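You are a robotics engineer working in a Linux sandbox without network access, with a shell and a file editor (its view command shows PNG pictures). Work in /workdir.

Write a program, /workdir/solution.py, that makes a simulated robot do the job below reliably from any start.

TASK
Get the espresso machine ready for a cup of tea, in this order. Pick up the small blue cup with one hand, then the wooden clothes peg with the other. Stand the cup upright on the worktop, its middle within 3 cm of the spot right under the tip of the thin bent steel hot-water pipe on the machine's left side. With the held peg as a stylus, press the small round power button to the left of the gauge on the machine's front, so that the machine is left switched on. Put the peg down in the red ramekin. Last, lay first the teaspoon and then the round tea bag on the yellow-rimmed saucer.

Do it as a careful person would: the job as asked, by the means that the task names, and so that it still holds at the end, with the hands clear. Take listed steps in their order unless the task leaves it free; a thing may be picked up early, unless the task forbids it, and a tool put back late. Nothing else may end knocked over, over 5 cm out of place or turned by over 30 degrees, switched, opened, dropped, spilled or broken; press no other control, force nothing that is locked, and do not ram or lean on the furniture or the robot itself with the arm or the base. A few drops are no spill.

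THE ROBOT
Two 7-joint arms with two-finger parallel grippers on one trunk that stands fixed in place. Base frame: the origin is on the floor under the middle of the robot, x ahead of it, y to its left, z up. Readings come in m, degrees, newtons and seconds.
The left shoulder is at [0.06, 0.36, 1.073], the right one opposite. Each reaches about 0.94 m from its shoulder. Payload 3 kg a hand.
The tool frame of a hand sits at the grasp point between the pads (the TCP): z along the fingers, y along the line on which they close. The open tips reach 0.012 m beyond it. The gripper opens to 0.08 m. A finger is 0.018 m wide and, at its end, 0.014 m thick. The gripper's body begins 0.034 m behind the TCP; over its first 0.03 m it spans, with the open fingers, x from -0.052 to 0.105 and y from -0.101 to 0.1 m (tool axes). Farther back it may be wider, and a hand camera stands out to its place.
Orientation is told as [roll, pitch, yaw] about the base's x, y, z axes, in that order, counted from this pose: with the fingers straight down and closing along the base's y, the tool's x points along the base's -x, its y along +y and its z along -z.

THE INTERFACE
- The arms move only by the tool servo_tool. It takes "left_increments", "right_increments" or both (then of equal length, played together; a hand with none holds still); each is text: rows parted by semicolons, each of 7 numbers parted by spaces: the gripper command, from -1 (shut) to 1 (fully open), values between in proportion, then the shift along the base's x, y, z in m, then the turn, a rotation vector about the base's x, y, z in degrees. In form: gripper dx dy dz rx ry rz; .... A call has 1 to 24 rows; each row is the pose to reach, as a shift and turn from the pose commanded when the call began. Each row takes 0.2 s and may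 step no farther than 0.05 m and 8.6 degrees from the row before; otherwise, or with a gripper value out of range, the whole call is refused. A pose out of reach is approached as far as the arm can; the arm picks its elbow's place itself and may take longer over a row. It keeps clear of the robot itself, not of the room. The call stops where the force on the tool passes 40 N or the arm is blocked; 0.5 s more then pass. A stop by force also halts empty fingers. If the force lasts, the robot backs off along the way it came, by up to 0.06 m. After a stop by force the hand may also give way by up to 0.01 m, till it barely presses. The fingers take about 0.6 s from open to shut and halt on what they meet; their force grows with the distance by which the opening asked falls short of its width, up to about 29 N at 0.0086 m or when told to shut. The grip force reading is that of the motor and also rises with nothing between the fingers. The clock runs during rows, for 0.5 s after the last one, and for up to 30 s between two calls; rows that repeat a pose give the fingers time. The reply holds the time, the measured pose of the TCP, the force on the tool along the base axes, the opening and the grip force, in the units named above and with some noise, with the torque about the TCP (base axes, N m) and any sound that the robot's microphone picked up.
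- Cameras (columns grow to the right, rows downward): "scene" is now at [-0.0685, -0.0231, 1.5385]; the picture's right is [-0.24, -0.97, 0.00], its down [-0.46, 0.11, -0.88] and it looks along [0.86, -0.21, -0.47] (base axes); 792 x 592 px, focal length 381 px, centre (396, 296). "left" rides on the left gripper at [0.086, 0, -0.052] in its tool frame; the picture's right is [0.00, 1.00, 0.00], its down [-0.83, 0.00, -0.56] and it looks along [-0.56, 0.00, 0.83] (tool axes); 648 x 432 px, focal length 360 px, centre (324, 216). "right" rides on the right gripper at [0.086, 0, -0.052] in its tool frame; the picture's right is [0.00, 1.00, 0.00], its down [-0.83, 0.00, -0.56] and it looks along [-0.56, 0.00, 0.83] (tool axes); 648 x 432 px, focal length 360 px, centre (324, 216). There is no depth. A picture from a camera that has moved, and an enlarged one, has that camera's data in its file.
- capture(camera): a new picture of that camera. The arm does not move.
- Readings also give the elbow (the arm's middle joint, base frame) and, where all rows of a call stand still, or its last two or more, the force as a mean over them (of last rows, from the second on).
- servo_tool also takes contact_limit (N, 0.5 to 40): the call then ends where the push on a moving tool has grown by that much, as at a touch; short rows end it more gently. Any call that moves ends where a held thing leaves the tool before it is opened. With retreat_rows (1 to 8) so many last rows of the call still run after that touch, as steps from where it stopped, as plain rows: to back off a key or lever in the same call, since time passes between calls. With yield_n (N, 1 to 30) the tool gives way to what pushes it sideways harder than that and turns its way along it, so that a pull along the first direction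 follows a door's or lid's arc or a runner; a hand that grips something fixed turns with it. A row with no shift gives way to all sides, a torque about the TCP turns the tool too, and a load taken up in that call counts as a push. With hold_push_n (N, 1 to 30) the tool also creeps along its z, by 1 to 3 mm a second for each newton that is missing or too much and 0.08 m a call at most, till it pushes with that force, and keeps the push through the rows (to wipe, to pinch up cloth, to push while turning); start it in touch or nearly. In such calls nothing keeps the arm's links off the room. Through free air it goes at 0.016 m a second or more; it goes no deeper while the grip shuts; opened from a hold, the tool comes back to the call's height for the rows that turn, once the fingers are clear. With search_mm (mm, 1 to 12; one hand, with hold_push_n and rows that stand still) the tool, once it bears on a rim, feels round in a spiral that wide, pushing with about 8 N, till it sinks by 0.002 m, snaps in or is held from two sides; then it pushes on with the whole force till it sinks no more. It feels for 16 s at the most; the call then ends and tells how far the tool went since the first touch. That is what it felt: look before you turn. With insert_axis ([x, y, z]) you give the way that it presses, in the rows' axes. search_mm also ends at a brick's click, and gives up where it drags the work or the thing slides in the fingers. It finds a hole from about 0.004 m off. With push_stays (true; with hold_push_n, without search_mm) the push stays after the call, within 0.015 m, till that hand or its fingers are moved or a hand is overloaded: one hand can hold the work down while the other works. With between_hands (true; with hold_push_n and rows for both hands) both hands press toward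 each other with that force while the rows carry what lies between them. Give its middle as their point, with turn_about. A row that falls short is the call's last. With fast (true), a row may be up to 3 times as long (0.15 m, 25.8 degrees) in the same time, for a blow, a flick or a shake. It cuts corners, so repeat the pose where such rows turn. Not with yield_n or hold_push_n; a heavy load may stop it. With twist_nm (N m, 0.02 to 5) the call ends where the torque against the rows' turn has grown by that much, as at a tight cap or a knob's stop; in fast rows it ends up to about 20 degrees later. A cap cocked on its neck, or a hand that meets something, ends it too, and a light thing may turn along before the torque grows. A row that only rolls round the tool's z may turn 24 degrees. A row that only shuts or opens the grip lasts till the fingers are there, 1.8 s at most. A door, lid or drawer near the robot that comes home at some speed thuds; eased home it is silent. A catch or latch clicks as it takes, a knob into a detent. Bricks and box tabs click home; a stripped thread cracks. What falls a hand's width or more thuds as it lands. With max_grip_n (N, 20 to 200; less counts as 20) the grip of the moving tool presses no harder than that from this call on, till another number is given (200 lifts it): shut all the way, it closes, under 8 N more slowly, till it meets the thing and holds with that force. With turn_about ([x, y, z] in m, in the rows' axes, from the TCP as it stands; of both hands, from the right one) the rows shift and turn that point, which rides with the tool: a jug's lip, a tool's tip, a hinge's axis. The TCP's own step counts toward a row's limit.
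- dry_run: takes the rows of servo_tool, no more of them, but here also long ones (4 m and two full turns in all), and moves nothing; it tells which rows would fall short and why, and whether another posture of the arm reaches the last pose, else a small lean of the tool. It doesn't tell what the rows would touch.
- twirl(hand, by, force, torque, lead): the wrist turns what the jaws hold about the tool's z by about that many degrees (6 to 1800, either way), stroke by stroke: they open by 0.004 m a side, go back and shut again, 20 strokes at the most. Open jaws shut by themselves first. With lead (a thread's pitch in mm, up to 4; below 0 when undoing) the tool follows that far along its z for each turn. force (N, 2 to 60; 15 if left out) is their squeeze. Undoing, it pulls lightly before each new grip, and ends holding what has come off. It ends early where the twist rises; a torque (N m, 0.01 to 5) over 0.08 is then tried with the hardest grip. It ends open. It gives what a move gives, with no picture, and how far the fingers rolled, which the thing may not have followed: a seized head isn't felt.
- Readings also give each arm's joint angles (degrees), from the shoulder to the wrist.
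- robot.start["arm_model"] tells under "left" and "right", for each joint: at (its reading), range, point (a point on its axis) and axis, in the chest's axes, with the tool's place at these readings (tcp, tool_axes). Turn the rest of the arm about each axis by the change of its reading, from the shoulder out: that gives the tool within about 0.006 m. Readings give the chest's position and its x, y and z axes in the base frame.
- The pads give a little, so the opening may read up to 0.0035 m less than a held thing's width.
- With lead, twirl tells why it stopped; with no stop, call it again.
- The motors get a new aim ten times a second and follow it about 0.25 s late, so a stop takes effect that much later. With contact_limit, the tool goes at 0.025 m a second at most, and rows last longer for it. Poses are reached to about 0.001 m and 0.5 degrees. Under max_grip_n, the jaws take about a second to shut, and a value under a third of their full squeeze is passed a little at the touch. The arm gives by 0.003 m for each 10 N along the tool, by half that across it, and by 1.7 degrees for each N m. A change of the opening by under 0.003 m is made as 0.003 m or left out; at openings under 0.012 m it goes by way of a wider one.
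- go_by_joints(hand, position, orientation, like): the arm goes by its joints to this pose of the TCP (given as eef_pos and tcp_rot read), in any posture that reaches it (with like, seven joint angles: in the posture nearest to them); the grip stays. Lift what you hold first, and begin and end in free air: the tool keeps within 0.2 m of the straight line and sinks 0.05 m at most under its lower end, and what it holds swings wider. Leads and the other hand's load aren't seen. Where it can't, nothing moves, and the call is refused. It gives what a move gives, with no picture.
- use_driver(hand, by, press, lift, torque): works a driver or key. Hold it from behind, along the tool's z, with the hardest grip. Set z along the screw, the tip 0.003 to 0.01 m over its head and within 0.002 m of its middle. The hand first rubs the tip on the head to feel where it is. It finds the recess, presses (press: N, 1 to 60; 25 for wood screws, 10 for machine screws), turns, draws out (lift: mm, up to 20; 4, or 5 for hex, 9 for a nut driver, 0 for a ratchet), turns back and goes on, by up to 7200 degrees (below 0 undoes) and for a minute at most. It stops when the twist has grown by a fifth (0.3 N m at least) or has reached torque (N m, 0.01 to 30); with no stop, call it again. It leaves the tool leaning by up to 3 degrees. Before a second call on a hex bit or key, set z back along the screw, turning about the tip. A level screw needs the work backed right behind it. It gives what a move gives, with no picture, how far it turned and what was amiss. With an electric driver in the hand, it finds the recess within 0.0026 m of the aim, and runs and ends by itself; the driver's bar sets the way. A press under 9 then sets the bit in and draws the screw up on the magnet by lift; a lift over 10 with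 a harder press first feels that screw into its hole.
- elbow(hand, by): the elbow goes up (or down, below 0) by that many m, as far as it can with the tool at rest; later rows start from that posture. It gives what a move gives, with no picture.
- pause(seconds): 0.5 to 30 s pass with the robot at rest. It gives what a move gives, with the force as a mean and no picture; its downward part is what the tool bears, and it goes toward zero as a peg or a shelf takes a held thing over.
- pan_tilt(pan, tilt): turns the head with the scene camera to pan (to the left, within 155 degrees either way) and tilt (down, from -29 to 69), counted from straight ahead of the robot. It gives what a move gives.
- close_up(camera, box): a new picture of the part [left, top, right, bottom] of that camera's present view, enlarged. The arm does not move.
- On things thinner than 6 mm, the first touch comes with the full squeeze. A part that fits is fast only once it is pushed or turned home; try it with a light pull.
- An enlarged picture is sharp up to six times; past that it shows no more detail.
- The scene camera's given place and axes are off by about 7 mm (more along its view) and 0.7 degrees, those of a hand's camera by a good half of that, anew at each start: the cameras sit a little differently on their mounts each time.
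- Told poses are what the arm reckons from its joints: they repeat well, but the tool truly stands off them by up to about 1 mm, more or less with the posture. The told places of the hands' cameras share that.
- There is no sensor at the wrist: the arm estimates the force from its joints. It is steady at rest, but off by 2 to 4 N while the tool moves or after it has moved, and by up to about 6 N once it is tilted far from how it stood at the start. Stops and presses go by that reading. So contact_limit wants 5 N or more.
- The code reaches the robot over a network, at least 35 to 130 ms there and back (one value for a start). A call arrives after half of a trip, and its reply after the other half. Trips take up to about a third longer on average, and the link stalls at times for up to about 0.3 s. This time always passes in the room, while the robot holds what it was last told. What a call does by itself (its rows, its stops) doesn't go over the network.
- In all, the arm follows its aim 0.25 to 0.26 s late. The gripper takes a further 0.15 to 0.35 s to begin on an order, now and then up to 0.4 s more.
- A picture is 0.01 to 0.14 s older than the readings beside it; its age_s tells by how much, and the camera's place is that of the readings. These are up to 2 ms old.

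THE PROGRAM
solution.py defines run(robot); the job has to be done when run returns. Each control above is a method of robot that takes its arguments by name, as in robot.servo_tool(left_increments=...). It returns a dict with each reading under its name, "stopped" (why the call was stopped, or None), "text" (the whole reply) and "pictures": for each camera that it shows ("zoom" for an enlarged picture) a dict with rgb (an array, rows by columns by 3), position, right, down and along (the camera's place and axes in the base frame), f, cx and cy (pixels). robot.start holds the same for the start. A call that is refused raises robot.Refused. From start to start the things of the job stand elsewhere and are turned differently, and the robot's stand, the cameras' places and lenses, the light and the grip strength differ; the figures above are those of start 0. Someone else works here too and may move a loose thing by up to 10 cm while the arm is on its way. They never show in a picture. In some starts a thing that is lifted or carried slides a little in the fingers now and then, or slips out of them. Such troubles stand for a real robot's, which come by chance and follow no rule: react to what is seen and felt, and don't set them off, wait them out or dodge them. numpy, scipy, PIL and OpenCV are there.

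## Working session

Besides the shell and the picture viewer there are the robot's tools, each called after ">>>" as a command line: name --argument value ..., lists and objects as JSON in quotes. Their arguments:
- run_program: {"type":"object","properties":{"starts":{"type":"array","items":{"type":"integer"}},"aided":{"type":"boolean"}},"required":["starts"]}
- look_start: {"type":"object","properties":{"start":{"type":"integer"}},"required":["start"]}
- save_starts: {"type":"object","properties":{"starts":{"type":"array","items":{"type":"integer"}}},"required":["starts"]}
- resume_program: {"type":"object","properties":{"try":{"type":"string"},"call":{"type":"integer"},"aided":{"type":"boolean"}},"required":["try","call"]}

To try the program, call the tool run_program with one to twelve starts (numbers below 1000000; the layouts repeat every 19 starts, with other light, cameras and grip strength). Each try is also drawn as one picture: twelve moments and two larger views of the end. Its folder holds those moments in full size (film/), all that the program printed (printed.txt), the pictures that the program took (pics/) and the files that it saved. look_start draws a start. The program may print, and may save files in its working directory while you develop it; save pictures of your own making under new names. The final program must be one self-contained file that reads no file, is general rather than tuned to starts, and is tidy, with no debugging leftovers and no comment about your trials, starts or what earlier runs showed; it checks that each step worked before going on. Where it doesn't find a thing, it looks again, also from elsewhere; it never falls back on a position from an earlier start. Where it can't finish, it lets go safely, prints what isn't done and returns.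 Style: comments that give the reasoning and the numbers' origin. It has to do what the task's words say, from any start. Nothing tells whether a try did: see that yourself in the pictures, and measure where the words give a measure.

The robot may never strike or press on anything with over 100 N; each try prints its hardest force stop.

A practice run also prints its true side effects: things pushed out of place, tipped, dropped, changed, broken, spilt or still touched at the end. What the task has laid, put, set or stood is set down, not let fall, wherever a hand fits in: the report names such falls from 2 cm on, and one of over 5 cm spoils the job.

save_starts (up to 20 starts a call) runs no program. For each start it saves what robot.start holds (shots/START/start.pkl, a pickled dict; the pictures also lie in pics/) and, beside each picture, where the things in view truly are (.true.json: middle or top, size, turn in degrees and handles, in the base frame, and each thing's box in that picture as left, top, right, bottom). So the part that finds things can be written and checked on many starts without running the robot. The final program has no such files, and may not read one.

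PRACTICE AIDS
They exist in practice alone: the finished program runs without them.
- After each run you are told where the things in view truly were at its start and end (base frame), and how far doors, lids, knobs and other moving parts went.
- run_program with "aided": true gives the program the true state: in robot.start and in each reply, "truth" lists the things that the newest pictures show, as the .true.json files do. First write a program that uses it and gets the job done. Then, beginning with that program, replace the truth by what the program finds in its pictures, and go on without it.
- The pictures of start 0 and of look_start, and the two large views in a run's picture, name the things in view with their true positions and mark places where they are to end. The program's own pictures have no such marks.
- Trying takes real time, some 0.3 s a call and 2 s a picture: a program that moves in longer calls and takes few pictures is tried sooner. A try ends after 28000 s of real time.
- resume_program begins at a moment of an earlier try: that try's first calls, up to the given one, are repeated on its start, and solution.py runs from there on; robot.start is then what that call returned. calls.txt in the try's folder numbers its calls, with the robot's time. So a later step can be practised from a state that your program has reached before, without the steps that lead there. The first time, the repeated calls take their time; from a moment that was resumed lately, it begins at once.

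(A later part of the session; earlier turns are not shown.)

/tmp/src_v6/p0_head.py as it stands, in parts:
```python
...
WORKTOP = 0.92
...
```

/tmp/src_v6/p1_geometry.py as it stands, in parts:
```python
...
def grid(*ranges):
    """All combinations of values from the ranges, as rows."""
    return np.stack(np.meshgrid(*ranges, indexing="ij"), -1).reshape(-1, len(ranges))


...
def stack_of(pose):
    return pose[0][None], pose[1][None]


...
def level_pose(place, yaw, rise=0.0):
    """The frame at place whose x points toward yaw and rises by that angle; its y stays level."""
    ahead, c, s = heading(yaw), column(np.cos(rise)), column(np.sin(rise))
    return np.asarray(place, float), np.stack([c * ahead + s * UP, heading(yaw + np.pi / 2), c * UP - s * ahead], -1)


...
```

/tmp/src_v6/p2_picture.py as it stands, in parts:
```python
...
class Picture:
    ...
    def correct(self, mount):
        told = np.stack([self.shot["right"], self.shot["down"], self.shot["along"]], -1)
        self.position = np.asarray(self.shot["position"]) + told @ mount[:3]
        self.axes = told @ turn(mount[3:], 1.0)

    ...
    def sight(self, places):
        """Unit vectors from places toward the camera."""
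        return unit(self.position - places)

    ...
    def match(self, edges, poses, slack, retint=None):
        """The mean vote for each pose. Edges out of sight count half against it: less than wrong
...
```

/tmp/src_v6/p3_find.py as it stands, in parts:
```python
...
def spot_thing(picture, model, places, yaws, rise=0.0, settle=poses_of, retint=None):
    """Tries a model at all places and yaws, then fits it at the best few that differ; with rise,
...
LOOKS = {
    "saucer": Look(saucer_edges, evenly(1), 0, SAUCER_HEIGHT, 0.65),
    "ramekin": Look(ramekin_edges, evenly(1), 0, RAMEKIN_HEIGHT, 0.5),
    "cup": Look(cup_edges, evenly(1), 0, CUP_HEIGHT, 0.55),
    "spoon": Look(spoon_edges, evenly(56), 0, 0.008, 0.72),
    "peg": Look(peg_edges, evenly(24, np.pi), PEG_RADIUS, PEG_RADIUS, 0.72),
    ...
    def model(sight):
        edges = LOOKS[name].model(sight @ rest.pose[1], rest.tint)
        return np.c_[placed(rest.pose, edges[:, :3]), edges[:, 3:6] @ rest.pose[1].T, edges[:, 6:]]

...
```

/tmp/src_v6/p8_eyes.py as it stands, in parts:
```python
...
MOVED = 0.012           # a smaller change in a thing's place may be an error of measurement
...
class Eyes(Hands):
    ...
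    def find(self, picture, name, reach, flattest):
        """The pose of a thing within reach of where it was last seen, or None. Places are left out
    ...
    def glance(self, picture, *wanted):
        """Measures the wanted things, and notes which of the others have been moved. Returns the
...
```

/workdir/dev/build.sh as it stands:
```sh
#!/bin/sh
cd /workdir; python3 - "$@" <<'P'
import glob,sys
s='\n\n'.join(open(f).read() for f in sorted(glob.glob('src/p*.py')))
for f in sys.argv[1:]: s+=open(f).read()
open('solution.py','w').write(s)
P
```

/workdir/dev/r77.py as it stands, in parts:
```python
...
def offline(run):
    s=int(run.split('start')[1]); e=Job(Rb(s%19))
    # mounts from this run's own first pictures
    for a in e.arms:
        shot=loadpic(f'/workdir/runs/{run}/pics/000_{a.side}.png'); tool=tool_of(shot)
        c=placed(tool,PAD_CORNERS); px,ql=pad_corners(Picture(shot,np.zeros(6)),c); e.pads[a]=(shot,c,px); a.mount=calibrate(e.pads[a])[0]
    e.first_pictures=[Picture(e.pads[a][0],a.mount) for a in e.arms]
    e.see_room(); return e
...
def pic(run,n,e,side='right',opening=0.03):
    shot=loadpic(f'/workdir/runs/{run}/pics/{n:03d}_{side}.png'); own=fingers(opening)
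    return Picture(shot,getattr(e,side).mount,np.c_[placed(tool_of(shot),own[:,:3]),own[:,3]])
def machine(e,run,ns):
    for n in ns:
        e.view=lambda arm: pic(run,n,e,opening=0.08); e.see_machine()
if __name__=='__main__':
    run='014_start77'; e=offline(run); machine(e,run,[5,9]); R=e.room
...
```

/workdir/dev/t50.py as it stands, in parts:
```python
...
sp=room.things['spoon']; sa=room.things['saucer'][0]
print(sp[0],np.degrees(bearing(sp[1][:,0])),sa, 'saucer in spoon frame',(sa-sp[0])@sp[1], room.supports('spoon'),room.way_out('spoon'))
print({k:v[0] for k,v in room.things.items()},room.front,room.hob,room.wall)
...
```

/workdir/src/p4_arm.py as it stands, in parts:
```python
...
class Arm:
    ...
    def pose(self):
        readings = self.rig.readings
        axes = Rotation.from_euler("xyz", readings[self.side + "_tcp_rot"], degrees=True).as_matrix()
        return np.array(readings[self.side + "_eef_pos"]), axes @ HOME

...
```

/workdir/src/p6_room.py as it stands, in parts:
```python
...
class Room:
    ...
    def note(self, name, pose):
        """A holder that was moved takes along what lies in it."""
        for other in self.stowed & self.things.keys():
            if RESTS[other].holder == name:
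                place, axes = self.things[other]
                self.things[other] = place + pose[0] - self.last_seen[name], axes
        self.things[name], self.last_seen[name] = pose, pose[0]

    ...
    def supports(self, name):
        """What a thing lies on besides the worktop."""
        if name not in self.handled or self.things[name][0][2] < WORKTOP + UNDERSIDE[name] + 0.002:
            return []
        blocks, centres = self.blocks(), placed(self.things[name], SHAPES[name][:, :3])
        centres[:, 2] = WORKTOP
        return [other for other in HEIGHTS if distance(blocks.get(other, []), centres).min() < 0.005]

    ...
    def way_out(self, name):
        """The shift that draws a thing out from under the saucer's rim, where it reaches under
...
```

```bash
cd /workdir; ls dev | tr '\n' ' '; echo; for f in dev/t5[1-7].py; do echo "== $f"; head -c 1300 $f; echo; done | head -120
```

```text
an1.py an2.py an3.py base.py build.sh cycles.py ed.py fake.py feas.py feas2.py fk.sh geo.py kin.py lib.py m1.png m2.png m3.png mkresume.py mont.py r77.py reg.py reg.sh reg2.py regshow.py regsum.py s1.py s2.py sn.py snaps.py stress.py stub.py summ.py t1.py t10.py t11.py t12.py t13.py t14.py t15.py t16.py t17.py t18.py t19.py t2.py t20.py t21.py t22.py t23.py t24.py t25.py t26.py t27.py t28.py t29.py t3.py t30.py t31.py t32.py t33.py t34.py t35.py t36.py t37.py t38.py t39.py t4.py t40.py t41.py t42.py t43.py t44.py t45.py t46.py t5.py t50.py t51.py t52.py t53.py t54.py t55.py t56.py t57.py t6.py t7.py t8.py t9.py tile.py 
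== dev/t51.py
exec(open('/workdir/dev/lib.py').read())
for a in sys.argv[1:]:
    run,n=a.split(':')
    e,d,P=revive(run,n); room=e.room
    if 'spoon' not in e.glance(P,'spoon'): print(run,'unseen'); continue
    sp=room.things['spoon']; print((room.things['saucer'][0]-sp[0])@sp[1], room.way_out('spoon'))
    for k in (1,2):
        room.handled['spoon']=k
        def propose(*c):
            leg,cost=grip_spoon(room,*c[:6]); return [(leg,cost),lay_spoon(room,leg.hold,*c[6:])]
        try:
            pl=e.plan(e.right,Space(e.right.chain,room.blocks()),propose,[grip_spoon.bounds,lay_spoon.bounds],'x'); print(run,k,pl.choice.round(3),pl.poses[0][0],pl.leg.opening,room.supports('spoon'))
        except NoWay as x: print(run,k,x)

== dev/t52.py
exec(open('/workdir/dev/lib.py').read())
ims=[]
for a in sys.argv[1:]:
    run,n=a.split(':')
    e,d,P=revive(run,n); room=e.room; t=d['truth']['teaspoon']
    tp=true_pose('spoon',t); tp=only(room.settle('spoon',np.r_[tp[0],bearing(tp[1][:,0])][None])) if t['centre'][2]>0.93 else level_pose([*tp[0][:2],WORKTOP],bearing(tp[1][:,0]))
    E=spoon_edges(P.sight(tp[0])@tp[1])
    print(a,P.match(E,stack_of(tp),0.002),P.match(E,stack_of(tp),0.002,partial(room.retint,'spoon')),t.get('tilt'))
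    ims.append(draw(P,E,tp,size=400))
sheet(ims,len(ims))

== dev/t53.py
exec(open('/workdir/dev/lib.py').read())
import os
rng=np.random.default_rng(0)
for run in sorted(os.listdir('/workdir/runs')):
    if run[:3] not in ('012','013','016','017','018') or not os.path.exists(f'/workdir/runs/{run}/log.txt'): continue
    for f in sorted(glob.glob(f'/workdir/runs/{run}/snap*.pkl')):
        n=int(f[-6:-4]); d=sn(run,n)
        if d['tag']!='approach' or not d['room'] or d['loads'][d['side']][0] or (run[:3]=='018' and n>8): continue
        e,d,P=revive(run,n); room=e.room; hand=getattr(e,d['side']).pose[0]
        c=[k for k in room.handled if k in room.things and spread(room.things[k][0],hand)<0.09 and k not in room.stowed]
        for name in c:
            place,axes=room.things[name]; t=d['truth'].get(NAMES[name])
            if not t: continue
            tp=true_pose(name,t); out=[]
            for shift in (np.zeros(3),0.03*axes[:,1],-0.03*axes[:,1]):
                places=place+shift+grid(*[np.arange(-2,3)*0.004]*2,[0])
                sc,po=spot_thing(P,LOOKS[name].model,places,bearing(axes[:,0])+np.array([-.06,.06]),settle=partial(room.settle,name),retint=partial(room.retint,name))
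                out.append((sc,po))
            sc,po=out[0]
            print(run[1:],n,name[:3],'z%.0f'%(1000*(t['centre'][2]-.92)),'old %.0f'%(1000*spread(plac
== dev/t54.py
exec(open('/workdir/dev/lib.py').read())
import os
rows=[]; rng=np.random.default_rng(0)
for run in sorted(os.listdir('/workdir/runs')):
    if run[:3] not in ('012','013','016','017','018') or not os.path.exists(f'/workdir/runs/{run}/log.txt'): continue
    for f in sorted(glob.glob(f'/workdir/runs/{run}/snap*.pkl')):
        n=int(f[-6:-4]); d=sn(run,n)
        if d['tag']!='approach' or not d['room'] or d['loads'][d['side']][0] or (run[:3]=='018' and n>8): continue
        e,d,P=revive(run,n); room=e.room; hand=getattr(e,d['side']).pose[0]
        c=[k for k in room.handled if k in room.things and spread(room.things[k][0],hand)<0.09 and k not in room.stowed]
        for name in c:
            place,axes=room.things[name]; t=d['truth'].get(NAMES[name])
            if not t: continue
            tp=true_pose(name,t); out=[]
            E=LOOKS[name].model(P.sight(place)@axes)
            f=lambda sh,sl:P.match(E,stack_of((place+sh,axes)),sl,partial(room.retint,name))[0]
            rows.append((name[:3],1000*spread(place,tp[0]),f(0,.004),f(0,.006),max(f(k*axes[:,1],.006) for k in(-.05,-.03,-.015,.015,.03,.05)),run[1:]+':%d'%n))
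rows.sort(key=lambda r:r[3])
print(len(rows))
for r in rows[:22]: print('%s old %.0f  %.2f %.2f off %.2f %s'%r)
print(np.sort([r[4] for r in rows]).round
== dev/t55.py
exec(open('/workdir/dev/lib.py').read())
ims=[]
for a in sys.argv[1:]:
    run,n=a.split(':')
    e,d,P=revive(run,n); room=e.room; t=d['truth']['saucer']
    tp=level_pose([*t['centre'][:2],WORKTOP],0.0)
    E=saucer_edges(P.sight(tp[0])@tp[1])
    print(a,P.match(E,stack_of(tp),0.002),P.match(E,stack_of(tp),0.004))
    ims.append(draw(P,E,tp,size=400))
sheet(ims,len(ims))

== dev/t56.py
exec(open('/workdir/dev/lib.py').read())
import os,re
rng=np.random.default_rng(0); R={}
for run in sorted(os.listdir('/workdir/runs')):
    if run[:3] not in ('012','013','017','019') or not os.path.exists(f'/workdir/runs/{run}/log.txt'): continue
    L=open(f'/workdir/runs/{run}/log.txt').read()
    for n,name in re.findall(r" snap (\d+) [^\n]*'approach'[^\n]*\n(?:   [^g][^\n]*\n)*   glance \('([a-z ]+)',\)",L):
        e,d,P=revive(run,n); room=e.room
        if name in room.handled or name not in room.things or NAMES[name] not in d['truth']: continue
        place,axes=room.things[name]; tp=true_pose(name,d['truth'][NAMES[name]]); err=spread(place,tp[0])
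        f=lambda p:P.match(LOOKS[name].model(P.sight(p)@axes),stack_of((p,axes)),.006)[0]
        r=R.setdefault(name,([],[],[]))
        r[0 if err<0.012 else 1].append(f(place))
        if err<0.012: r[2].extend(f(place+rng.uniform(.03,.1)*heading(rng.uniform(-3.2,3.2))) for _ in range(10))
for k,(a,b,c) in R.items(): print(k,len(a),'true',np.sort(a).round(2)[:6],'moved',np.round(b,2),'off',np.sort(c).round(2)[-5:],len(c))

== dev/t57.py
import glob,pickle,re,numpy as np,sys
for r in sorted(sum((glob.glob(f'/workdir/runs/{p}_*') for p in sys.argv[1:]),[])):
    T={}
    for f in sorted(glob.glob(r+'/snap*.pkl'))[-8:]: T.update(pickle.load(open(f,'rb'))['truth'])
    L=open(r+'/log.txt').read(); op=re.findall(r'took spoon ([\d.]+)',L)
    s,sa,b=[T.get(k) for k in ('teaspoon','saucer','tea bag')]
    d=lambda t:round(1000*np.hypot(*(np.array(t['centre'])-sa['centre'])[:2]))
    print(r[-7:],op,'tilt',s.get('tilt'),'r',d(s),d(b),end=' | ')
```

```bash
cd /workdir; cat src/p0*.py | sed -n 1,140p; cat dev/lib.py dev/ed.py dev/mkresume.py dev/stub.py
```

```text
"""Get the espresso machine ready for a cup of tea.

The right hand takes the cup, the spoon and the tea bag, the left hand the peg. Everything is
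found with the hand cameras, and looked at again from close by just before it is touched. The
things stand at the end of the arms' reach, in a corner beside a tall cabinet, so every grasp,
view and way is searched for with a model of the arms and of what was seen.

Lengths are in m and angles in rad. A pose is a place and a matrix whose columns are its axes.
"""
from collections import Counter, namedtuple
from functools import partial

import cv2
import numpy as np
from scipy import ndimage, optimize
from scipy.sparse.csgraph import dijkstra
from scipy.spatial import cKDTree
from scipy.spatial.transform import Rotation

# Heights, sizes and shapes, as measured in pictures of the kitchen and the things. Where they
# stand is not assumed: that is found anew each time.
WORKTOP = 0.92
WALL_UNITS = 1.62                     # underside of the cupboards over the worktop
CUP_RADIUS, CUP_HEIGHT, CUP_HANDLE = 0.029, 0.058, 0.064   # the handle's end, from the axis
RAMEKIN_RADIUS, RAMEKIN_HEIGHT = 0.042, 0.045
RAMEKIN_FLOOR, RAMEKIN_FLOOR_RADIUS = 0.006, 0.031
SAUCER_RADIUS, SAUCER_HEIGHT = 0.07, 0.019
SAUCER_FLOOR, SAUCER_FLOOR_RADIUS = 0.006, 0.04
HOB_HEIGHT = 0.008
HEIGHTS = {"hob": HOB_HEIGHT, "saucer": SAUCER_HEIGHT, "ramekin": RAMEKIN_HEIGHT}
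PROFILES = {                          # the hollow things' heights at these radii
    "saucer": ([SAUCER_FLOOR_RADIUS, SAUCER_RADIUS], [SAUCER_FLOOR, SAUCER_HEIGHT - 0.002]),
    "ramekin": ([RAMEKIN_FLOOR_RADIUS, 0.036, RAMEKIN_RADIUS], [RAMEKIN_FLOOR, RAMEKIN_HEIGHT, RAMEKIN_HEIGHT]),
}
PEG_HALF, PEG_RADIUS = 0.051, 0.0065
SPOON_HALF, SPOON_BOWL = 0.07, 0.0475     # the middle of the bowl, from that of the spoon
BAG_RADIUS = 0.023

# The machine's frame: the origin lies midway between the faces of its two buttons, x runs to the
# right along its front, y into it and z up.
PANEL_HEIGHT = WORKTOP + 0.283
BUTTON = np.array([-0.045, 0.0, 0.0])
GAUGE = np.array([0.0, 0.002, 0.005])
LAMP = np.array([-0.045, 0.005, 0.02])
PIPE_TIP = np.array([-0.135, 0.042, -0.16])
MACHINE_PARTS = {                     # boxes as x, y and z ranges
    "panel": [(-0.08, 0.08, 0.005, 0.25, -0.045, 0.045)],
    "machine": [(-0.082, 0.082, 0.003, 0.3, -0.3, -0.239),       # drip tray
                (-0.082, 0.082, 0.12, 0.3, -0.3, 0.0),           # column
                (-0.05, 0.05, 0.015, 0.12, -0.138, -0.04),       # brew group
                (-0.016, 0.03, -0.078, 0.02, -0.13, -0.066),     # its handle and lever
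                (-0.107, -0.07, 0.065, 0.103, -0.018, 0.018),    # dial
                (-0.141, -0.129, 0.036, 0.048, -0.165, -0.093),  # pipe
                (-0.135, -0.07, 0.036, 0.05, -0.103, -0.043)],
}

# Tool frame: the hand camera's place and axes as specified, and the corners of the open fingers'
# pads as measured. The mount's error is specified as about 4 mm, most along the view, and 0.4 degrees.
CAMERA_AT = np.array([0.086, 0.0, -0.052])
CAMERA_AXES = np.array([[0.0, -0.827, -0.562], [1.0, 0.0, 0.0], [0.0, -0.562, 0.827]])
PAD_CORNERS = np.array([[0.009, -0.0495, -0.0042], [0.009, 0.0495, -0.0042]])
MOUNT_ERROR = np.array([0.0022, 0.0022, 0.005, 0.005, 0.005, 0.005])     # shift and turn
FULL_OPENING = 0.08


class Setback(Exception):
    """Something went wrong that another try may mend."""


import sys,pickle,json,glob,time
src=''.join(open(f).read()+'\n\n' for f in sorted(glob.glob('/workdir/src/p*.py')))
open('/tmp/lib_all.py','w').write(src); exec(compile(src,'/tmp/lib_all.py','exec'))
np.set_printoptions(suppress=True,linewidth=200,precision=4)
def rpose(r,h): return np.array(r[h+'_eef_pos']),Rotation.from_euler('xyz',r[h+'_tcp_rot'],degrees=True).as_matrix()@HOME
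def loadpic(path):
    c={k:np.array(v) if isinstance(v,list) else v for k,v in json.load(open(path[:-4]+'.json')).items()}
    c['rgb']=cv2.imread(path)[...,::-1].copy(); return c
def startof(s): return pickle.load(open(f'/workdir/shots/{s}/start.pkl','rb'))
def truth(s):
    T={}
    for c in ['scene','left','right']:
        for t in json.load(open(f'/workdir/shots/{s}/pics/000_{c}.true.json'))['things']: T[t['name']]=t
    return T
def mounts(s):
    d=startof(s); M={}
    for h in ('left','right'):
        p,R=rpose(d,h); c=p+PAD_CORNERS@R.T; px,ql=pad_corners(Picture(d['pictures'][h],np.zeros(6)),c); M[h]=calibrate((d['pictures'][h],c,px))[0]
    return M
def snap(r,n): return pickle.load(open(glob.glob(f'/workdir/runs/{r:03d}_*')[0]+f'/snap{n:02d}.pkl','rb'))
def rect(P,o,eu,ev,w,h,res,grid=0.01,gamma=0.6):
    u,v=np.meshgrid(np.arange(-w,w,res),np.arange(h,-h,-res)); px=P.project(o+u[...,None]*eu+v[...,None]*ev).astype(np.float32)-0.5
    im=cv2.remap(P.rgb[...,::-1].copy(),px[...,0],px[...,1],cv2.INTER_CUBIC); im=(255*np.clip(im/255.,0,1)**gamma).astype(np.uint8)
    if grid:
      for x in np.arange(-int(w/grid),int(w/grid)+1)*grid:
        for y in np.arange(-int(h/grid),int(h/grid)+1)*grid: cv2.circle(im,(int((x+w)/res),int((h-y)/res)),2 if abs(x)+abs(y)<1e-6 else 1,(0,0,255),-1)
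    return im
def sn(run,n): return pickle.load(open(f'/workdir/runs/{run}/snap{int(n):02d}.pkl','rb'))
def offset(s): return np.array(truth(s%19)["hot water spout spot"]["top"])-[0.777,0.066,0.92]
def true_machine(s): return level_pose(np.array([0.8575,-0.05,1.203])+offset(s),np.radians(-38))
NAMES = {"cup": "espresso cup", "peg": "dolly peg", "spoon": "teaspoon", "tea bag": "tea bag", "saucer": "saucer", "ramekin": "ramekin"}
def true_pose(name, t):
    c = np.array(t["centre"]); yaw = np.radians(t.get("yaw", 0))
    if name == "peg": return level_pose(c, yaw + np.pi / 2)
    if name == "cup": c = c - 0.0195 * heading(yaw)
    z = t["foot_top_z"][0] if "foot_top_z" in t else max(WORKTOP, t["top_z"] - 0.011)
    return level_pose([c[0], c[1], z], yaw)
def hidden_of(d,chains,loads=None):
    out=[]
    for h in ('left','right'):
        ex=loaded(d[h+'_opening'],*loads[h]) if loads and loads[h][0] else fingers(d[h+'_opening'])
        c,r=chains[h].outline(np.radians(d[h+'_joint angles'])[None],ex); out.append(np.c_[c[0],r])
    return np.concatenate(out)
def draw(P,E,pose,slack=0.003,size=256,half=None):
    v=P.votes(E,(pose[0][None],pose[1][None]),slack)[0]; px=P.project(placed(pose,E[:,:3]))
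    c=(px.min(0)+px.max(0))/2; h=half or np.ptp(px,axis=0).max()*0.7+5; k=size/2/h
    im=cv2.warpAffine(np.ascontiguousarray(P.rgb[...,::-1]),np.array([[k,0,size/2-k*(c[0]-.5)],[0,k,size/2-k*(c[1]-.5)]]),(size,size),flags=cv2.INTER_CUBIC)
    im=(255*(im/255.)**0.7).astype(np.uint8)
    for p,x in zip(px,v): cv2.circle(im,tuple(np.clip((p-c)*k+size/2,-999,9999).astype(int)),2,(255,0,255) if np.isnan(x) else (0,255,0) if x>0.5 else (0,255,255) if x>0 else (0,0,255),-1)
    return im
def sheet(ims,cols,name='m1.png'):
    ims=list(ims)
    while len(ims)%cols: ims.append(0*ims[0])
    cv2.imwrite('/workdir/dev/'+name,np.vstack([np.hstack(ims[i:i+cols]) for i in range(0,len(ims),cols)]))
class Rb:
    class Refused(Exception): pass
    def __init__(s,n): s.start=startof(n)
def revive(run,n,cls=None):
    """A Job in the state of a snap."""
    s=int(run.split('start')[1]); d=sn(run,n); e=(cls or Job)(Rb(s if s<39 else s%19)); e.rig.readings=d['readings']
    for a in e.arms: a.load,a.hold=d['loads'][a.side]
    e.room=Room(0,0,0); e.room.__dict__.update(d['room']); e.room.handled=Counter(e.room.handled); getattr(e,d['side']).mount=d['mount']
    return e,d,Picture(d['shot'],d['mount'],d['hidden'])
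def why(space,q,extra):
    c,r=space.chain.outline(np.atleast_2d(q),extra); out={}
    for n,b in space.blocks.items():
        for k,x in enumerate(b):
            g=distance([x],c)[0]-r; out[f'{n}{k}']=(round(float(g.min()),4),int(g.argmin()))
    if space.spheres is not None: out['other']=(round(float(space.gap_to_other(c,r)[0]),4),0)
    return sorted(out.items(),key=lambda x:x[1])[:4]
def sub(f,a,b):
    f='/workdir/src/'+[x for x in __import__('os').listdir('/workdir/src') if x.startswith(f)][0]
    s=open(f).read(); assert s.count(a)==1,(f,a,s.count(a)); open(f,'w').write(s.replace(a,b))
"""mkresume.py RUN SNAP 'steps' : builds a solution.py that goes on from a snap's state."""
import sys,pickle,base64,subprocess,zlib
run,n,steps=sys.argv[1:4]; s=int(run.split('start')[1])
subprocess.run(['sh','dev/build.sh','dev/stub.py'])
d=pickle.load(open(f'runs/{run}/snap{int(n):02d}.pkl','rb')); st=pickle.load(open(f'shots/{s if s<39 else s%19}/start.pkl','rb'))
st['pictures'].pop('scene',None)
blob=base64.b64encode(zlib.compress(pickle.dumps((st,d['room'],d['mount'],d['side'],d['loads'])))).decode()
open('solution.py','a').write(f'''
import base64, zlib
_Logged = Logged
class Logged(_Logged):
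    def __init__(self, robot):
        st, room, mount, side, loads = pickle.loads(zlib.decompress(base64.b64decode("{blob}")))
        class Fake: start = st
        super().__init__(Fake); self.rig.robot, self.rig.readings = robot, robot.start; self.off = None
        self.room = Room(0, 0, 0); self.room.__dict__.update(room); self.room.handled = Counter(self.room.handled)
        getattr(self, side).mount = mount
        for a in self.arms:
            a.load, a.hold = loads[a.side]; a.asked = 0.0 if a.load else a.opening
    def run(self):
        {steps}
''')

# ================= development stub: logs the detectors against the truth
import pickle, time
NAMES = {"cup": "espresso cup", "peg": "dolly peg", "spoon": "teaspoon", "tea bag": "tea bag", "saucer": "saucer", "ramekin": "ramekin"}
def true_pose(name, t):
    c = np.array(t["centre"]); yaw = np.radians(t.get("yaw", 0))
    if name == "peg": return level_pose(c, yaw + np.pi / 2)
    if name == "cup": c = c - 0.0195 * heading(yaw)
    z = t["foot_top_z"][0] if "foot_top_z" in t else max(WORKTOP, t["top_z"] - 0.011)
    return level_pose([c[0], c[1], z], yaw)
def truth_of(reply):
    t = reply.get("truth", [])
    if isinstance(t, dict): t = t.get("things", t)
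    return {x["name"]: x for x in t}
_spot, _hold, _glow, _resting = spot_thing, peg_hold, lamp_glow, spot_resting
LAST = [0]
def spot_thing(*a, **k):
    r = _spot(*a, **k); LAST[0] = r[0]; return r
def peg_hold(picture, tool, hold):
    r = _hold(picture, tool, hold); print("   peg hold", (1000 * (r[0] - hold[0])).round(1), round(np.degrees(np.arccos(min(1, r[1][:, 0] @ hold[1][:, 0]))), 1), "KEPT" * (r is hold)); return r
def lamp_glow(*a):
    r = _glow(*a); print("   lamp", round(r, 2)); return r
def spot_resting(picture, name, middle, *a):
    r = _resting(picture, name, middle, *a); print("   resting", name, round(LAST[0], 2), r and (r[0] - middle).round(3)); return r
class Logged(Job):
    score = property(lambda self: LAST[0])
    def attempt(self, step):
        r = super().attempt(step); print("STEP", step.__name__, r, self.rig.readings["time_s"]); return r
    count = 0; T = {}; off = None; calls = 0
    def __init__(self, robot):
        self.T = self.T0 = truth_of(robot.start); self.was = {n: np.array(t["centre"]) for n, t in self.T.items() if "centre" in t}
        if "hot water spout spot" in self.T: self.off = np.array(self.T["hot water spout spot"]["top"]) - [0.777, 0.066, 0.92]
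        super().__init__(robot)
        call = self.rig.call
        def counted(control, **a):
            self.calls += 1; r = call(control, **a)
            if r.get("heard"): print("   heard", self.calls, r["heard"])
            if r.get("stopped"): print("   stopped", self.calls, str(r["stopped"])[:150])
            return r
        self.rig.call = counted
    def picture(self, camera, mount, shot=None):
        if shot is None:
            reply = self.rig.call("capture", camera=camera); shot = reply["pictures"][camera]; self.T = truth_of(reply)
        p = super().picture(camera, mount, shot)
        self.count += 1; p.n = self.count
        import inspect; tag = [f.function for f in inspect.stack(0)[1:5] if f.function not in ("view", "<lambda>")][:2]
        print(f" snap {self.count} call {self.calls} t {self.rig.readings['time_s']} {camera} {tag}")
        if SAVE:
            pickle.dump(dict(tag=tag[0], side=camera, shot=shot, truth=self.T, mount=mount, hidden=p.hidden, room=self.room and dict(self.room.__dict__),
                             readings={k: v for k, v in self.rig.readings.items() if k not in ("pictures", "truth")},
                             loads={a.side: (a.load, a.hold) for a in (self.left, self.right)}), open(f"snap{self.count:02d}.pkl", "wb"))
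        for name, full in NAMES.items():
            t = self.T.get(full)
            if not t: continue
            arm = [a for a in self.arms if a.load == name]
            if arm: self.was.pop(full, None)
            if arm and name != "tea bag":
                a = arm[0]
                c = placed(compose(a.pose, a.hold), np.array([{"cup": [0.0195, 0, 0.029], "peg": [0, 0, 0], "spoon": [0, 0, 0.007]}[name]], float))[0]
                d = (np.array(t["centre"]) - c) @ a.pose[1]
                if np.linalg.norm(d) > 0.004: print("   TRUE hold off", name, "tool mm", (1000 * d).round(1), t.get("tilt"), "open", a.opening)
            elif not arm:
                if full in self.was and np.linalg.norm(self.was[full] - t["centre"]) > 0.004: print("   TRUE moved", name, self.was[full], t["centre"], t.get("tilt"))
                self.was[full] = np.array(t["centre"])
        return p
    def find(self, picture, name, reach, flattest):
        r = super().find(picture, name, reach, flattest); t = self.T.get(NAMES[name])
        s = f"{name[:3]}{'*' if reach > MOVED else ''} {self.score:.2f}"
        if r is None: s += " -"
        elif t:
            tp = true_pose(name, t); dy = np.degrees(wrap(bearing(r[1][:, 0]) - bearing(tp[1][:, 0])))
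            if name == "peg": dy = (dy + 90) % 180 - 90
            e = 1000 * np.linalg.norm((r[0] - tp[0])[:2])
            s += f" {e:.0f}mm" + (f" {dy:.0f}d" if name in ("peg", "spoon") else "") + (" WRONG" if e > 12 else "")
        elif self.T: s += " NOT-IN-TRUTH"
        if self.score: self.line.append(s)
        return r
    def glance(self, picture, *wanted):
        self.line = []; t = time.process_time(); r = super().glance(picture, *wanted)
        print("   glance", wanted, " | ".join(self.line), "%.1fs" % (time.process_time() - t)); return r
    def see_machine(self):
        p = super().see_machine(); print("   panel", round(LAST[0], 2))
        if self.off is not None: print("   machine err", (1000 * (self.room.machine[0] - self.off - [0.8575, -0.05, 1.203])).round(1), round(np.degrees(bearing(self.room.machine[1][:, 0])) + 38, 1))
        return p
    def plan(self, arm, space, propose, bounds, purpose, **o):
        t = time.process_time(); plan = super().plan(arm, space, propose, bounds, purpose, **o)
        gap = space.follow(plan.postures[:1], plan.leg._replace(poses=[(p[None], R[None]) for p, R in plan.poses]))[1]
        if "view" not in purpose: print("  plan", arm.side, purpose, plan.choice.round(3), "gap %.4f" % gap[0], "q", np.degrees(plan.postures[0]).round(), "%.1fs" % (time.process_time() - t))
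        return plan
    def take(self, arm, name, *uses):
        had = arm.load; super().take(arm, name, *uses)
        if not had: print("  took", name, arm.opening)
SAVE = True
def run(robot):
    import io, contextlib, traceback
    np.set_printoptions(suppress=True, linewidth=200); out = io.StringIO()
    with contextlib.redirect_stdout(out):
        try: Logged(robot).run()
        except Exception: print("CRASH", traceback.format_exc())
    open("log.txt", "w").write(out.getvalue())
    for l in out.getvalue().splitlines():
        if any(k in l for k in ("Setback", *(() if "CYCLE" in out.getvalue() else ("TRUE",)), "WRONG", "NOT-IN", "CRASH", "done", "KEPT")) and not l.endswith("click"): print(l.strip()[:130])
    print("cpu", round(time.process_time()))
```

```bash
cd /workdir; cat src/p5*.py
```

```text
# ---------------------------------------------------------------- planning

# A straight-line motion, told backward: the pose at which the work is done, then the poses on the
# way out. extra: spheres in the tool frame. The last `free` of them may touch the obstacles named
# in `near`; the rest of the arm may come close to those. The one named `gone` is in the hand by then.
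Leg = namedtuple("Leg", "poses extra near free gone opening hold", defaults=((), 0, None, None, None))
Plan = namedtuple("Plan", "poses postures leg choice")

LEVERS = np.array([0.7, 0.7, 0.45, 0.55, 0.25, 0.25, 0.13])   # m that the arm sweeps per rad of a joint
LEAST_GAP = 0.003                   # poses are reached to about 1 mm, and things are seen to about 2


class Space:
    """What one arm has to keep clear of: named lists of blocks, and the other arm's spheres."""

    def __init__(self, chain, blocks, spheres=None):
        self.chain, self.blocks, self.spheres = chain, blocks, spheres
        self.apart = 0.015      # extra between the arms, or the robot's own guard would bend their way

    def gap(self, q, extra, near=(), free=0, gone=None):
        """The least distance to anything, for each posture."""
        centres, radii = self.chain.outline(q, extra)
        hard = [b for name, blocks in self.blocks.items() if name not in (*near, gone) for b in blocks]
        gap = (distance(hard, centres) - radii).min(1)
        if near:
            # The places of these are known best, so a gap to them counts double.
            soft, kept = [b for name in near for b in self.blocks.get(name, [])], len(radii) - free
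            gap = np.minimum(gap, 2 * (distance(soft, centres[:, :kept]) - radii[:kept]).min(1))
        if self.spheres is not None:
            gap = np.minimum(gap, self.gap_to_other(centres, radii))
        own = np.linalg.norm(centres[:, -1] - self.chain.shoulder, axis=-1) - 0.25     # a hand's length
        return np.minimum(gap, own)

    def gap_of_points(self, points):
        blocks = [b for each in self.blocks.values() for b in each]
        return np.minimum(distance(blocks, points).min(1), self.gap_to_other(points, -self.apart))

    def gap_to_other(self, centres, radii):
        """Spheres of about one size share a tree; gaps wider than a link are of no interest."""
        others, sizes = self.spheres[0].reshape(-1, 3), np.resize(self.spheres[1], self.spheres[0].shape[:2]).ravel()
        gaps = np.full(centres.shape[:2], 9.0)
        for size in np.unique(np.ceil(sizes / 0.015)):
            group = np.ceil(sizes / 0.015) == size
            found = cKDTree(others[group]).query(centres, distance_upper_bound=0.22)[0]
            gaps = np.minimum(gaps, found - sizes[group].max())
        return (gaps - radii).min(1) - self.apart

    def follow(self, q, leg):
        """Follows a leg from the postures q at its first pose. Returns the postures at its poses,
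        and on the whole way the least gap, the least joint freedom and the greatest miss."""
        postures, gap, freedom, miss = [q], self.gap(q, *leg[1:5]), self.chain.freedom(q), 0
        for start, end in zip(leg.poses, leg.poses[1:]):
            for pose in between(start, end):
                q, off = self.chain.solve(*pose, q, 3)
                gap = np.minimum(gap, self.gap(q, *leg[1:5]))
                freedom, miss = np.minimum(freedom, self.chain.freedom(q)), np.maximum(miss, off)
            postures.append(q)
        return np.stack(postures, 1), gap, freedom, miss


def subset(leg, rows):
    """The chosen candidates of a leg."""
    extra = leg.extra[rows] if leg.extra.ndim == 3 else leg.extra
    hold = leg.hold and (leg.hold[0][rows], leg.hold[1][rows])
    opening = leg.opening[rows] if np.ndim(leg.opening) else leg.opening
    return leg._replace(poses=[(p[rows], R[rows]) for p, R in leg.poses], extra=extra, hold=hold, opening=opening)


def care(load):
    """The cup could tip over if it slipped, so its carrying counts eightfold."""
    return 8 if load == "cup" else 1


def dislike(margin, scale):
    """1 at no margin, fading over scale; below that it grows steadily."""
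    return np.exp(-np.maximum(margin, 0) / scale) + np.maximum(-margin, 0) / scale


def search(space, now, propose, bounds, rng, least=LEAST_GAP, crowd=1500):
    """Evolves a crowd of choices and postures toward the roomiest, cheapest motion.
    bounds has a list of ranges for each leg, and propose(*choices) gives a (leg, cost) for each.
    The first leg is to be done now, from the posture now; the others have to be possible afterward,
    rather with little sweep of the arm. Returns a Plan, or None.
    Costs only rank motions that all fit. They are scaled so that a grip, a gap or a joint's freedom
    at the end of what is still good costs about 1, and a pose out of reach more than all of them."""
    chain, (low, high) = space.chain, np.concatenate(bounds).T
    owner = np.repeat(range(len(bounds)), [len(b) for b in bounds])
    choice, seeds, best = rng.uniform(low, high, (crowd, len(low))), None, None
    scatters = [0.2, 0.12, 0.08, 0.05, 0.03, 0.02]      # shares of the ranges, once something fits
    for generation in range(16):
        offers = propose(*choice.T)
        if seeds is None:
            seeds = np.array([chain.guesses(leg.poses[0][0], rng) for leg, _ in offers])
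            seeds[0, ::5] = now
        burdens, good = np.zeros((len(offers), len(choice))), np.ones(len(choice), bool)
        for k, (leg, cost) in enumerate(offers):
            seeds[k], off = chain.solve(*leg.poses[0], seeds[k], 16)
            rows = np.flatnonzero(off < 0.002)
            burdens[k], fits = 12 + 100 * off, np.zeros(len(choice), bool)
            if len(rows):
                postures, gap, freedom, miss = space.follow(seeds[k, rows], subset(leg, rows))
                miss = np.maximum(miss, off[rows])
                fits[rows] = (gap > least) & (freedom > np.radians(2)) & (miss < 0.0007)
                sweep = np.linalg.norm((postures[:, -1] - (seeds[0, rows] if k else now)) * LEVERS, axis=1)
                burdens[k, rows] = (2 * dislike(gap - least, 0.008) + dislike(freedom, np.radians(6))
                                    + 0.2 * care(leg.gone) * sweep + 300 * miss + ~fits[rows])
                if k == 0:
                    ways = dict(zip(rows, postures))
            # Until something fits, what fits counts for more than what is liked.
            burdens[k] += cost * (1 if best or generation < 4 else 0.2)
            good &= fits
        total = burdens.sum(0)
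        if good.any():
            i = np.flatnonzero(good)[total[good].argmin()]
            leg = subset(offers[0][0], i)
            best = Plan(leg.poses, ways[i], leg, choice[i].copy())
        scatter = scatters.pop(0) if best else 0.2 * 0.5 ** (generation % 3)
        if not scatters:
            break
        # The best 40 stay. Their children vary them, take a leg over from another that does that
        # leg well, or draw a choice or a posture anew.
        parents = np.resize(np.argsort(total - 100 * good)[:40], crowd // 3)
        child = (np.arange(len(parents)) >= 40)[:, None]
        donors = np.array([np.where(child[:, 0] & (rng.random(len(parents)) < 0.3),
                                    rng.choice(np.argsort(burden)[:60], len(parents)), parents) for burden in burdens])
        shape = (len(parents), len(low))
        choice = choice[donors[owner].T, np.arange(len(low))]
        choice = np.clip(choice + child * scatter * (high - low) * rng.normal(size=shape) / 2, low, high)
        choice = np.where(child & (rng.random(shape) < scatter / 2), rng.uniform(low, high, shape), choice)
        seeds = np.array([np.where(child & (rng.random((len(parents), 1)) < scatter),
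                                   chain.guesses(leg.poses[0][0][rows], rng),
                                   q[rows] + child * 2 * scatter * rng.normal(size=(len(parents), 7)))
                          for q, rows, (leg, _) in zip(seeds, donors, offers)])
    return best


def route(space, start, goal, extra, risk, rng):
    """The cheapest way from start to goal through a web of random postures, which grows till there
    is one. risk(q) prices carrying the load there. Returns the postures after start, or None.
    A way keeps 0.01 m clear, or as much as its ends do, and pays for gaps of less than about 0.03 m."""
    chain = space.chain
    least = min(0.01, *(space.gap(np.array([start, goal]), extra) - 0.002))

    def price(a, b, step):
        """Each link costs a little extra, for the stop at its end."""
        length = np.linalg.norm((b - a) * LEVERS, axis=1)
        counts = (length / step).astype(int) + 2
        way = np.repeat(np.arange(len(a)), counts)
        q = a[way] + np.concatenate([np.linspace(0, 1, n) for n in counts])[:, None] * (b - a)[way]
        gap = space.gap(q, extra)
        toll = np.where(gap < least, np.inf, 1 + 25 * dislike(gap, 0.01) + risk(q))
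        return np.bincount(way, toll) * (length + 0.01) / counts + 0.15, gap.min()

    nodes = np.array([start, goal])
    direct, gap = price(nodes[:1], nodes[1:], 0.008)
    if gap > 0.03 and not risk(nodes).any():
        return [goal]
    costs = np.full((600, 600), np.inf)       # room for 70 new postures in each of 8 rounds
    costs[0, 1] = direct[0]
    for reach in (1, 1.5, 1, 2.5, 1.5, 2.5, 1, 2.5):
        # New postures lie about the straight way, its ends and the web, mostly higher and farther
        # back, or on ways where some joints go before the others.
        new = np.r_[np.linspace(start, goal, 80), nodes[rng.integers(2, size=60)], rng.choice(nodes, 100),
                    start + (goal - start) * np.clip(rng.uniform(-0.3, 1.3, (60, 7)), 0, 1)]
        p, R = chain.pose(new)
        size = reach * rng.random((300, 1))
        p = p + size * rng.normal([-0.05, 0, 0.04], 0.06, (300, 3))
        R = turn(size * rng.normal(0, 0.2, (300, 3)), 1.0) @ R
        new = rng.permutation(chain.solve(p, R, new + size * rng.normal(0, 0.2, (300, 7)), 5)[0])
        new = new[(space.gap(new, extra) > 0.012) & (chain.freedom(new) > np.radians(5))][:70]
        if len(new) > 5:
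            nodes = np.r_[nodes, new]
            near = cKDTree(nodes * LEVERS).query(new * LEVERS, 6)[1]
            links = {tuple(sorted((i, j))) for i, *others in near for j in (0, 1, *others)}
            i, j = np.array(sorted(links)).T
            costs[i, j] = price(nodes[i], nodes[j], 0.03)[0]
        while True:
            # The links were tried coarsely; those of the best way are tried again finely.
            length, before = dijkstra(costs[:len(nodes), :len(nodes)], False, 0, True)
            if np.isinf(length[1]):
                break
            way = [1]
            while way[0]:
                way.insert(0, before[way[0]])
            i, j = np.sort([way[:-1], way[1:]], 0)
            costs[i, j] = price(nodes[i], nodes[j], 0.008)[0]
            if np.isfinite(costs[i, j]).all():
                return list(nodes[way[1:]])
    return None


def hops(chain, start, goal):
    """Cuts a way into hops that go_by_joints takes as they are: it wants the tool within 0.2 m of
    the straight line and at most 0.05 m under its lower end. Half of that is used here."""
    p = chain.pose(start + np.linspace(0, 1, 9)[:, None] * (goal - start))[0]
    stray = np.linalg.norm(p - np.linspace(p[0], p[-1], 9), axis=1).max()
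    sag = min(p[0, 2], p[-1, 2]) - p[:, 2].min()
    if stray < 0.08 and sag < 0.025 and np.abs(goal - start).max() < np.radians(100):
        return [goal]
    middle = (start + goal) / 2
    return hops(chain, start, middle) + hops(chain, middle, goal)
```

```bash
cd /workdir; nproc; grep -n "SHAPES\b" src/p4*.py src/p3*.py src/p1*.py | head; grep -n -A22 "^SHAPES" src/p*.py | cut -d- -f3- | head -70; grep -n -A40 "^class Arm" src/p4*.py | head -5; sed -n '/^class Arm/,$p' src/p4*.py; ls runs | grep -E '^(019|020|021)'; cat dev/cycles.py dev/stress.py
```

```text
2
src/p4_arm.py:5:SHAPES = {
src/p4_arm.py:29:    shape = SHAPES[name]
src/p4_arm.py:5:SHAPES = {
    "cup": balls(*[((*0.016 * heading(a)[:2], z), 0.015) for a in evenly(6) for z in (0.015, 0.043)],
                 ((0.04, 0, 0.033), 0.014), ((CUP_HANDLE - 0.011, 0, 0.035), 0.012)),
    "peg": balls(*[((x, 0, 0), 0.008) for x in np.linspace(-0.044, 0.044, 8)]),
    "spoon": balls(*[((x, 0, 0.007), 0.007) for x in np.linspace(-0.064, 0.064, 9)],
                   ((SPOON_BOWL, 0.008, 0.007), 0.007), ((SPOON_BOWL, -0.008, 0.007), 0.007)),
    "tea bag": balls(*[((*0.011 * heading(a)[:2], 0.008), 0.008) for a in evenly(6)]),
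}
UNDERSIDE = {"cup": 0.0, "peg": PEG_RADIUS, "spoon": 0.0, "tea bag": 0.0}      # below the origin
# The flat things' lower outlines, as places along them and heights there, and where they balance.
KEELS = {
    "peg": (np.linspace(-0.048, 0.048, 17), -PEG_RADIUS, 0.0),
    "spoon": (np.linspace(-0.07, 0.07, 15), np.array([0, 2, 3, 5, 6, 8, 8, 9, 9, 10, 5, 1, 0, 2, 8]) / 1000, 0.01),
    "tea bag": (np.linspace(-0.02, 0.02, 5), np.array([3, 0, 0, 0, 3]) / 1000, 0.0),
}
# The openings that tell that a thing is between the shut fingers. A spoon on its edge leaves 0.001 m,
# and one held by the bowl up to that bowl's length.
HELD = {"cup": (0.045, 0.064), "peg": (0.005, 0.018), "spoon": (0.0007, 0.043), "tea bag": (0.0007, 0.03)}
# The openings that set it free. The folded tea bag springs back to as much as 0.049 m.
FREED = {"cup": FULL_OPENING, "peg": 0.03, "spoon": 0.045, "tea bag": 0.056}


def loaded(opening, name, hold):
52:class Arm:
53-    """One arm: its moves, its gripper and what that holds."""
54-
55-    def __init__(self, rig, side):
56-        self.rig, self.side = rig, side
class Arm:
    """One arm: its moves, its gripper and what that holds."""

    def __init__(self, rig, side):
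        self.rig, self.side = rig, side
        self.chain = Chain(rig.readings, side)
        self.mount = np.zeros(6)
        self.asked = FULL_OPENING
        self.load = self.hold = None

    @property
    def q(self):
        return np.radians(self.rig.readings[self.side + "_joint angles"])

    @property
    def opening(self):
        return self.rig.readings[self.side + "_opening"]

    @property
    def pose(self):
        readings = self.rig.readings
        axes = Rotation.from_euler("xyz", readings[self.side + "_tcp_rot"], degrees=True).as_matrix()
        return np.array(readings[self.side + "_eef_pos"]), axes @ HOME

    def holds(self):
        low, high = HELD[self.load]
        return low < self.opening < high

    def extra(self):
        """Spheres round the fingers and their load, in the tool frame."""
        return loaded(self.opening, self.load, self.hold) if self.load else fingers(self.opening)

    def spheres(self, q=None):
        return self.chain.outline(np.atleast_2d(self.q if q is None else q), self.extra())

    def servo(self, steps, **options):
        """Plays rows of (shift, turn in degrees); returns why they were stopped, or None."""
        grip = 2 * self.asked / FULL_OPENING - 1
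        rows = "; ".join(" ".join(f"{v:.5f}" for v in (grip, *step)) for step in steps)
        return self.rig.call("servo_tool", **{self.side + "_increments": rows}, **options)["stopped"]

    def line(self, pose, step=0.025, **options):
        """Goes straight to a pose by at most step and 5 degrees in each row of 0.2 s; a call takes 24."""
        p, R = self.pose
        whole = np.r_[pose[0] - p, Rotation.from_matrix(pose[1] @ R.T).as_rotvec(degrees=True)]
        count = min(24, int(max(np.linalg.norm(whole[:3]) / step, np.linalg.norm(whole[3:]) / 5)) + 1)
        return self.servo(np.arange(1, count + 1)[:, None] / count * whole, **options)

    def hop(self, q):
        """Goes to a posture along a straight line in the joint angles. Where go_by_joints refuses
        that, the servo leads the tool along the same way."""
        places, axes = self.chain.pose(np.linspace(self.q, q, 25))
        angles = Rotation.from_matrix(axes[-1] @ HOME).as_euler("xyz", degrees=True)
        try:
            return self.rig.call("go_by_joints", hand=self.side, position=places[-1].tolist(),
                                 orientation=angles.tolist(), like=np.degrees(q).tolist())["stopped"]
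        except Setback:
            p, R = self.pose
            return self.servo(np.c_[places - p, Rotation.from_matrix(axes @ R.T).as_rotvec(degrees=True)][1:])

    def grip(self, opening):
        """Sets the opening and waits: the fingers begin up to 0.75 s late and take up to 0.6 s,
        which four rows and the call's own last 0.5 s cover."""
        if abs(opening - self.asked) > 0.001:
            self.asked = opening
            self.servo(np.zeros((4, 6)))
019_start1
020_start8
021_start81
021_start82
021_start83
021_start84
021_start85
021_start86
021_start87
021_start88
021_start89
021_start90

# ================= development stress test: spoon drop cycles only
_Logged = Logged
class Logged(_Logged):
    def run(self):
        dice = np.random.default_rng(int(time.time() * 1000) % 100000)
        self.attempt(self.look_round); room, arm = self.room, self.right
        for k in range(3):
            def drop():
                self.locate("saucer"); self.take(arm, "spoon", lay_spoon)
                middle = room.things["saucer"][0]; a = dice.uniform(-0.6, 1.2); r = dice.uniform(0.03, 0.11)
                c = middle + r * heading(a); roll = dice.choice([0, 0.9, -0.9]); y0 = dice.uniform(-3, 3)
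                def propose(dx, dy, z, yaw):
                    thing = c + np.stack([dx, dy, z], -1), turn(UP, yaw) @ turn(X, roll)
                    return [(Leg([compose(thing, undo(arm.hold))], arm.extra()), 30 * z + 0.5 * np.abs(np.sin(yaw - y0)))]
                plan = self.plan(arm, self.space(arm), propose, [[(-0.01, 0.01), (-0.01, 0.01), (0.045, 0.12), ANY_WAY]], "view", least=0.008)
                self.go(arm, plan.postures[0]); arm.grip(0.05); arm.grip(0.0)
                room.handled["spoon"] = 1
                try: self.check()
                except Setback: pass
            if not self.attempt(drop): break
            self.view(arm); t0 = self.T.get("teaspoon"); m = room.things["saucer"][0]
            ok = self.attempt(lambda: self.lay("spoon", lay_spoon)); t = self.T.get("teaspoon")
            f = lambda t: t and (round(spread(np.array(t["centre"]), m) * 1000), t["centre"][2], t.get("tilt"))
            print("CYCLE done", k, "fell", f(t0), "->", ok, f(t), "grips", room.handled["spoon"] - 1)
            if not ok: break
            room.stowed.discard("spoon")
        self.attempt(lambda: self.lay("tea bag", lay_bag)); self.attempt(self.let_go)

# ================= development stress test: drops loads on purpose
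_Logged = Logged
class Logged(_Logged):
    def __init__(self, robot):
        super().__init__(robot)
        self.dice = np.random.default_rng(int(time.time() * 1000) % 100000)
        self.left_to_drop = {n: int(self.dice.integers(0, 3)) for n in DROP}
        for arm in self.arms:
            def hop(q, arm=arm, plain=arm.hop):
                name = arm.load
                if name in self.left_to_drop:
                    self.left_to_drop[name] -= 1
                    if self.left_to_drop[name] < 0:
                        for f in self.dice.uniform(0.1, 1, 12):
                            mid = arm.q + f * (q - arm.q); p = compose(arm.chain.pose(mid[None]), arm.hold)[0][0]
                            if p[2] - WORKTOP < DROP[name]:
                                del self.left_to_drop[name]; plain(mid); print("   TRUE DROP", name, p.round(3))
                                arm.grip(FULL_OPENING if name in ("cup", "tea bag") else 0.035)
                                if name == "cup":
                                    arm.load = None; self.room.last_seen[name] = p; self.back_off(arm); raise Setback("the cup was dropped")
                                arm.grip(0.0); break
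                return plain(q)
            arm.hop = hop
DROP = {"cup": 0.05, "peg": 0.09, "spoon": 0.09, "tea bag": 0.09}
```

```bash
cd /workdir; cat > dev/r95.py <<'E'
exec(open('/workdir/dev/r77.py').read().split("if __name__")[0])
run='022_start95'; e=offline(run); machine(e,run,[5,9]); R=e.room
e.first_pictures[1].correct(e.right.mount); e.glance(e.first_pictures[1])
R.things.pop('cup',0); R.things.pop('peg',0)
R.note('cup',level_pose([0.765,0.06,WORKTOP],0.6))
e.glance(pic(run,89,e),'spoon'); del R.things['spoon']; R.handled['spoon']=1
e.glance(pic(run,101,e,opening=0.045),'spoon'); R.things.pop('peg',0)
if __name__=='__main__':
    print(R.front,R.wall,R.hob,{k:v[0] for k,v in R.things.items()})
    sp=R.things['spoon']; print('saucer in spoon frame',(R.things['saucer'][0]-sp[0])@sp[1],R.way_out('spoon'),R.supports('spoon'))
    pickle.dump(dict(R.__dict__),open('/tmp/room95.pkl','wb'))
    del R.things['saucer']; del R.things['spoon']
    print(e.glance(pic(run,137,e,opening=0.06),'saucer','tea bag'),{k:v[0] for k,v in R.things.items()})
    for n in (135,140,145,151):
        P=pic(run,n,e,opening=0.06); pose=R.things['tea bag']
        sc,po=spot_thing(P,LOOKS['tea bag'].model,pose[0]+grid(*[np.arange(-3,4)*0.004]*2,[0]),LOOKS['tea bag'].yaws)
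        E=LOOKS['tea bag'].model(P.sight(pose[0])@pose[1])
        print(n,'find',e.find(P,'tea bag',MOVED,0.0) is not None,'score',sc,LOOKS['tea bag'].least,po[0]-pose[0],'fit',P.match(E,stack_of(pose),0.006))
E
python dev/r95.py; python dev/t56.py
```

```text
0.4970000000000001 0.23 -0.31899999999999984 {'saucer': array([ 0.5897, -0.2293,  0.92  ]), 'ramekin': array([0.6444, 0.0083, 0.92  ]), 'tea bag': array([ 0.5597, -0.1188,  0.92  ]), 'cup': array([0.7572, 0.0703, 0.92  ]), 'spoon': array([ 0.6633, -0.2404,  0.92  ])}
saucer in spoon frame [-0.0033  0.0743  0.    ] [ 0.0096 -0.0014  0.    ] []
{'tea bag', 'saucer', 'ramekin'} {'ramekin': array([0.6444, 0.0083, 0.92  ]), 'tea bag': array([ 0.5603, -0.1165,  0.92  ]), 'cup': array([0.7572, 0.0703, 0.92  ]), 'saucer': array([ 0.5108, -0.1941,  0.92  ])}
135 find False score 0.6252774397532145 0.8 [-0.0015 -0.0028  0.    ] fit [0.6392]
140 find False score 0.6474972565968832 0.8 [-0.0009 -0.0002  0.    ] fit [0.6107]
145 find False score 0.6548361778259277 0.8 [ 0.0003 -0.0008  0.    ] fit [0.6649]
151 find False score 0.6722433567047119 0.8 [-0.0016 -0.0011  0.    ] fit [0.6592]
cup 20 true [0.57 0.58 0.61 0.62 0.63 0.64] moved [-0.01 -0.01] off [0.2  0.2  0.21 0.28 0.3 ] 200
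peg 18 true [0.74 0.8  0.8  0.82 0.82 0.82] moved [] off [0.47 0.49 0.53 0.57 0.6 ] 180
ramekin 18 true [0.56 0.61 0.66 0.69 0.69 0.7 ] moved [] off [0.16 0.17 0.19 0.21 0.26] 180
spoon 24 true [0.71 0.81 0.85 0.86 0.91 0.92] moved [] off [0.26 0.29 0.36 0.36 0.45] 240
saucer 62 true [0.03 0.24 0.51 0.56 0.56 0.59] moved [0.09] off [0.14 0.15 0.15 0.16 0.18] 620
tea bag 25 true [1. 1. 1. 1. 1. 1.] moved [] off [0.42 0.46 0.51 0.54 0.55] 250
```

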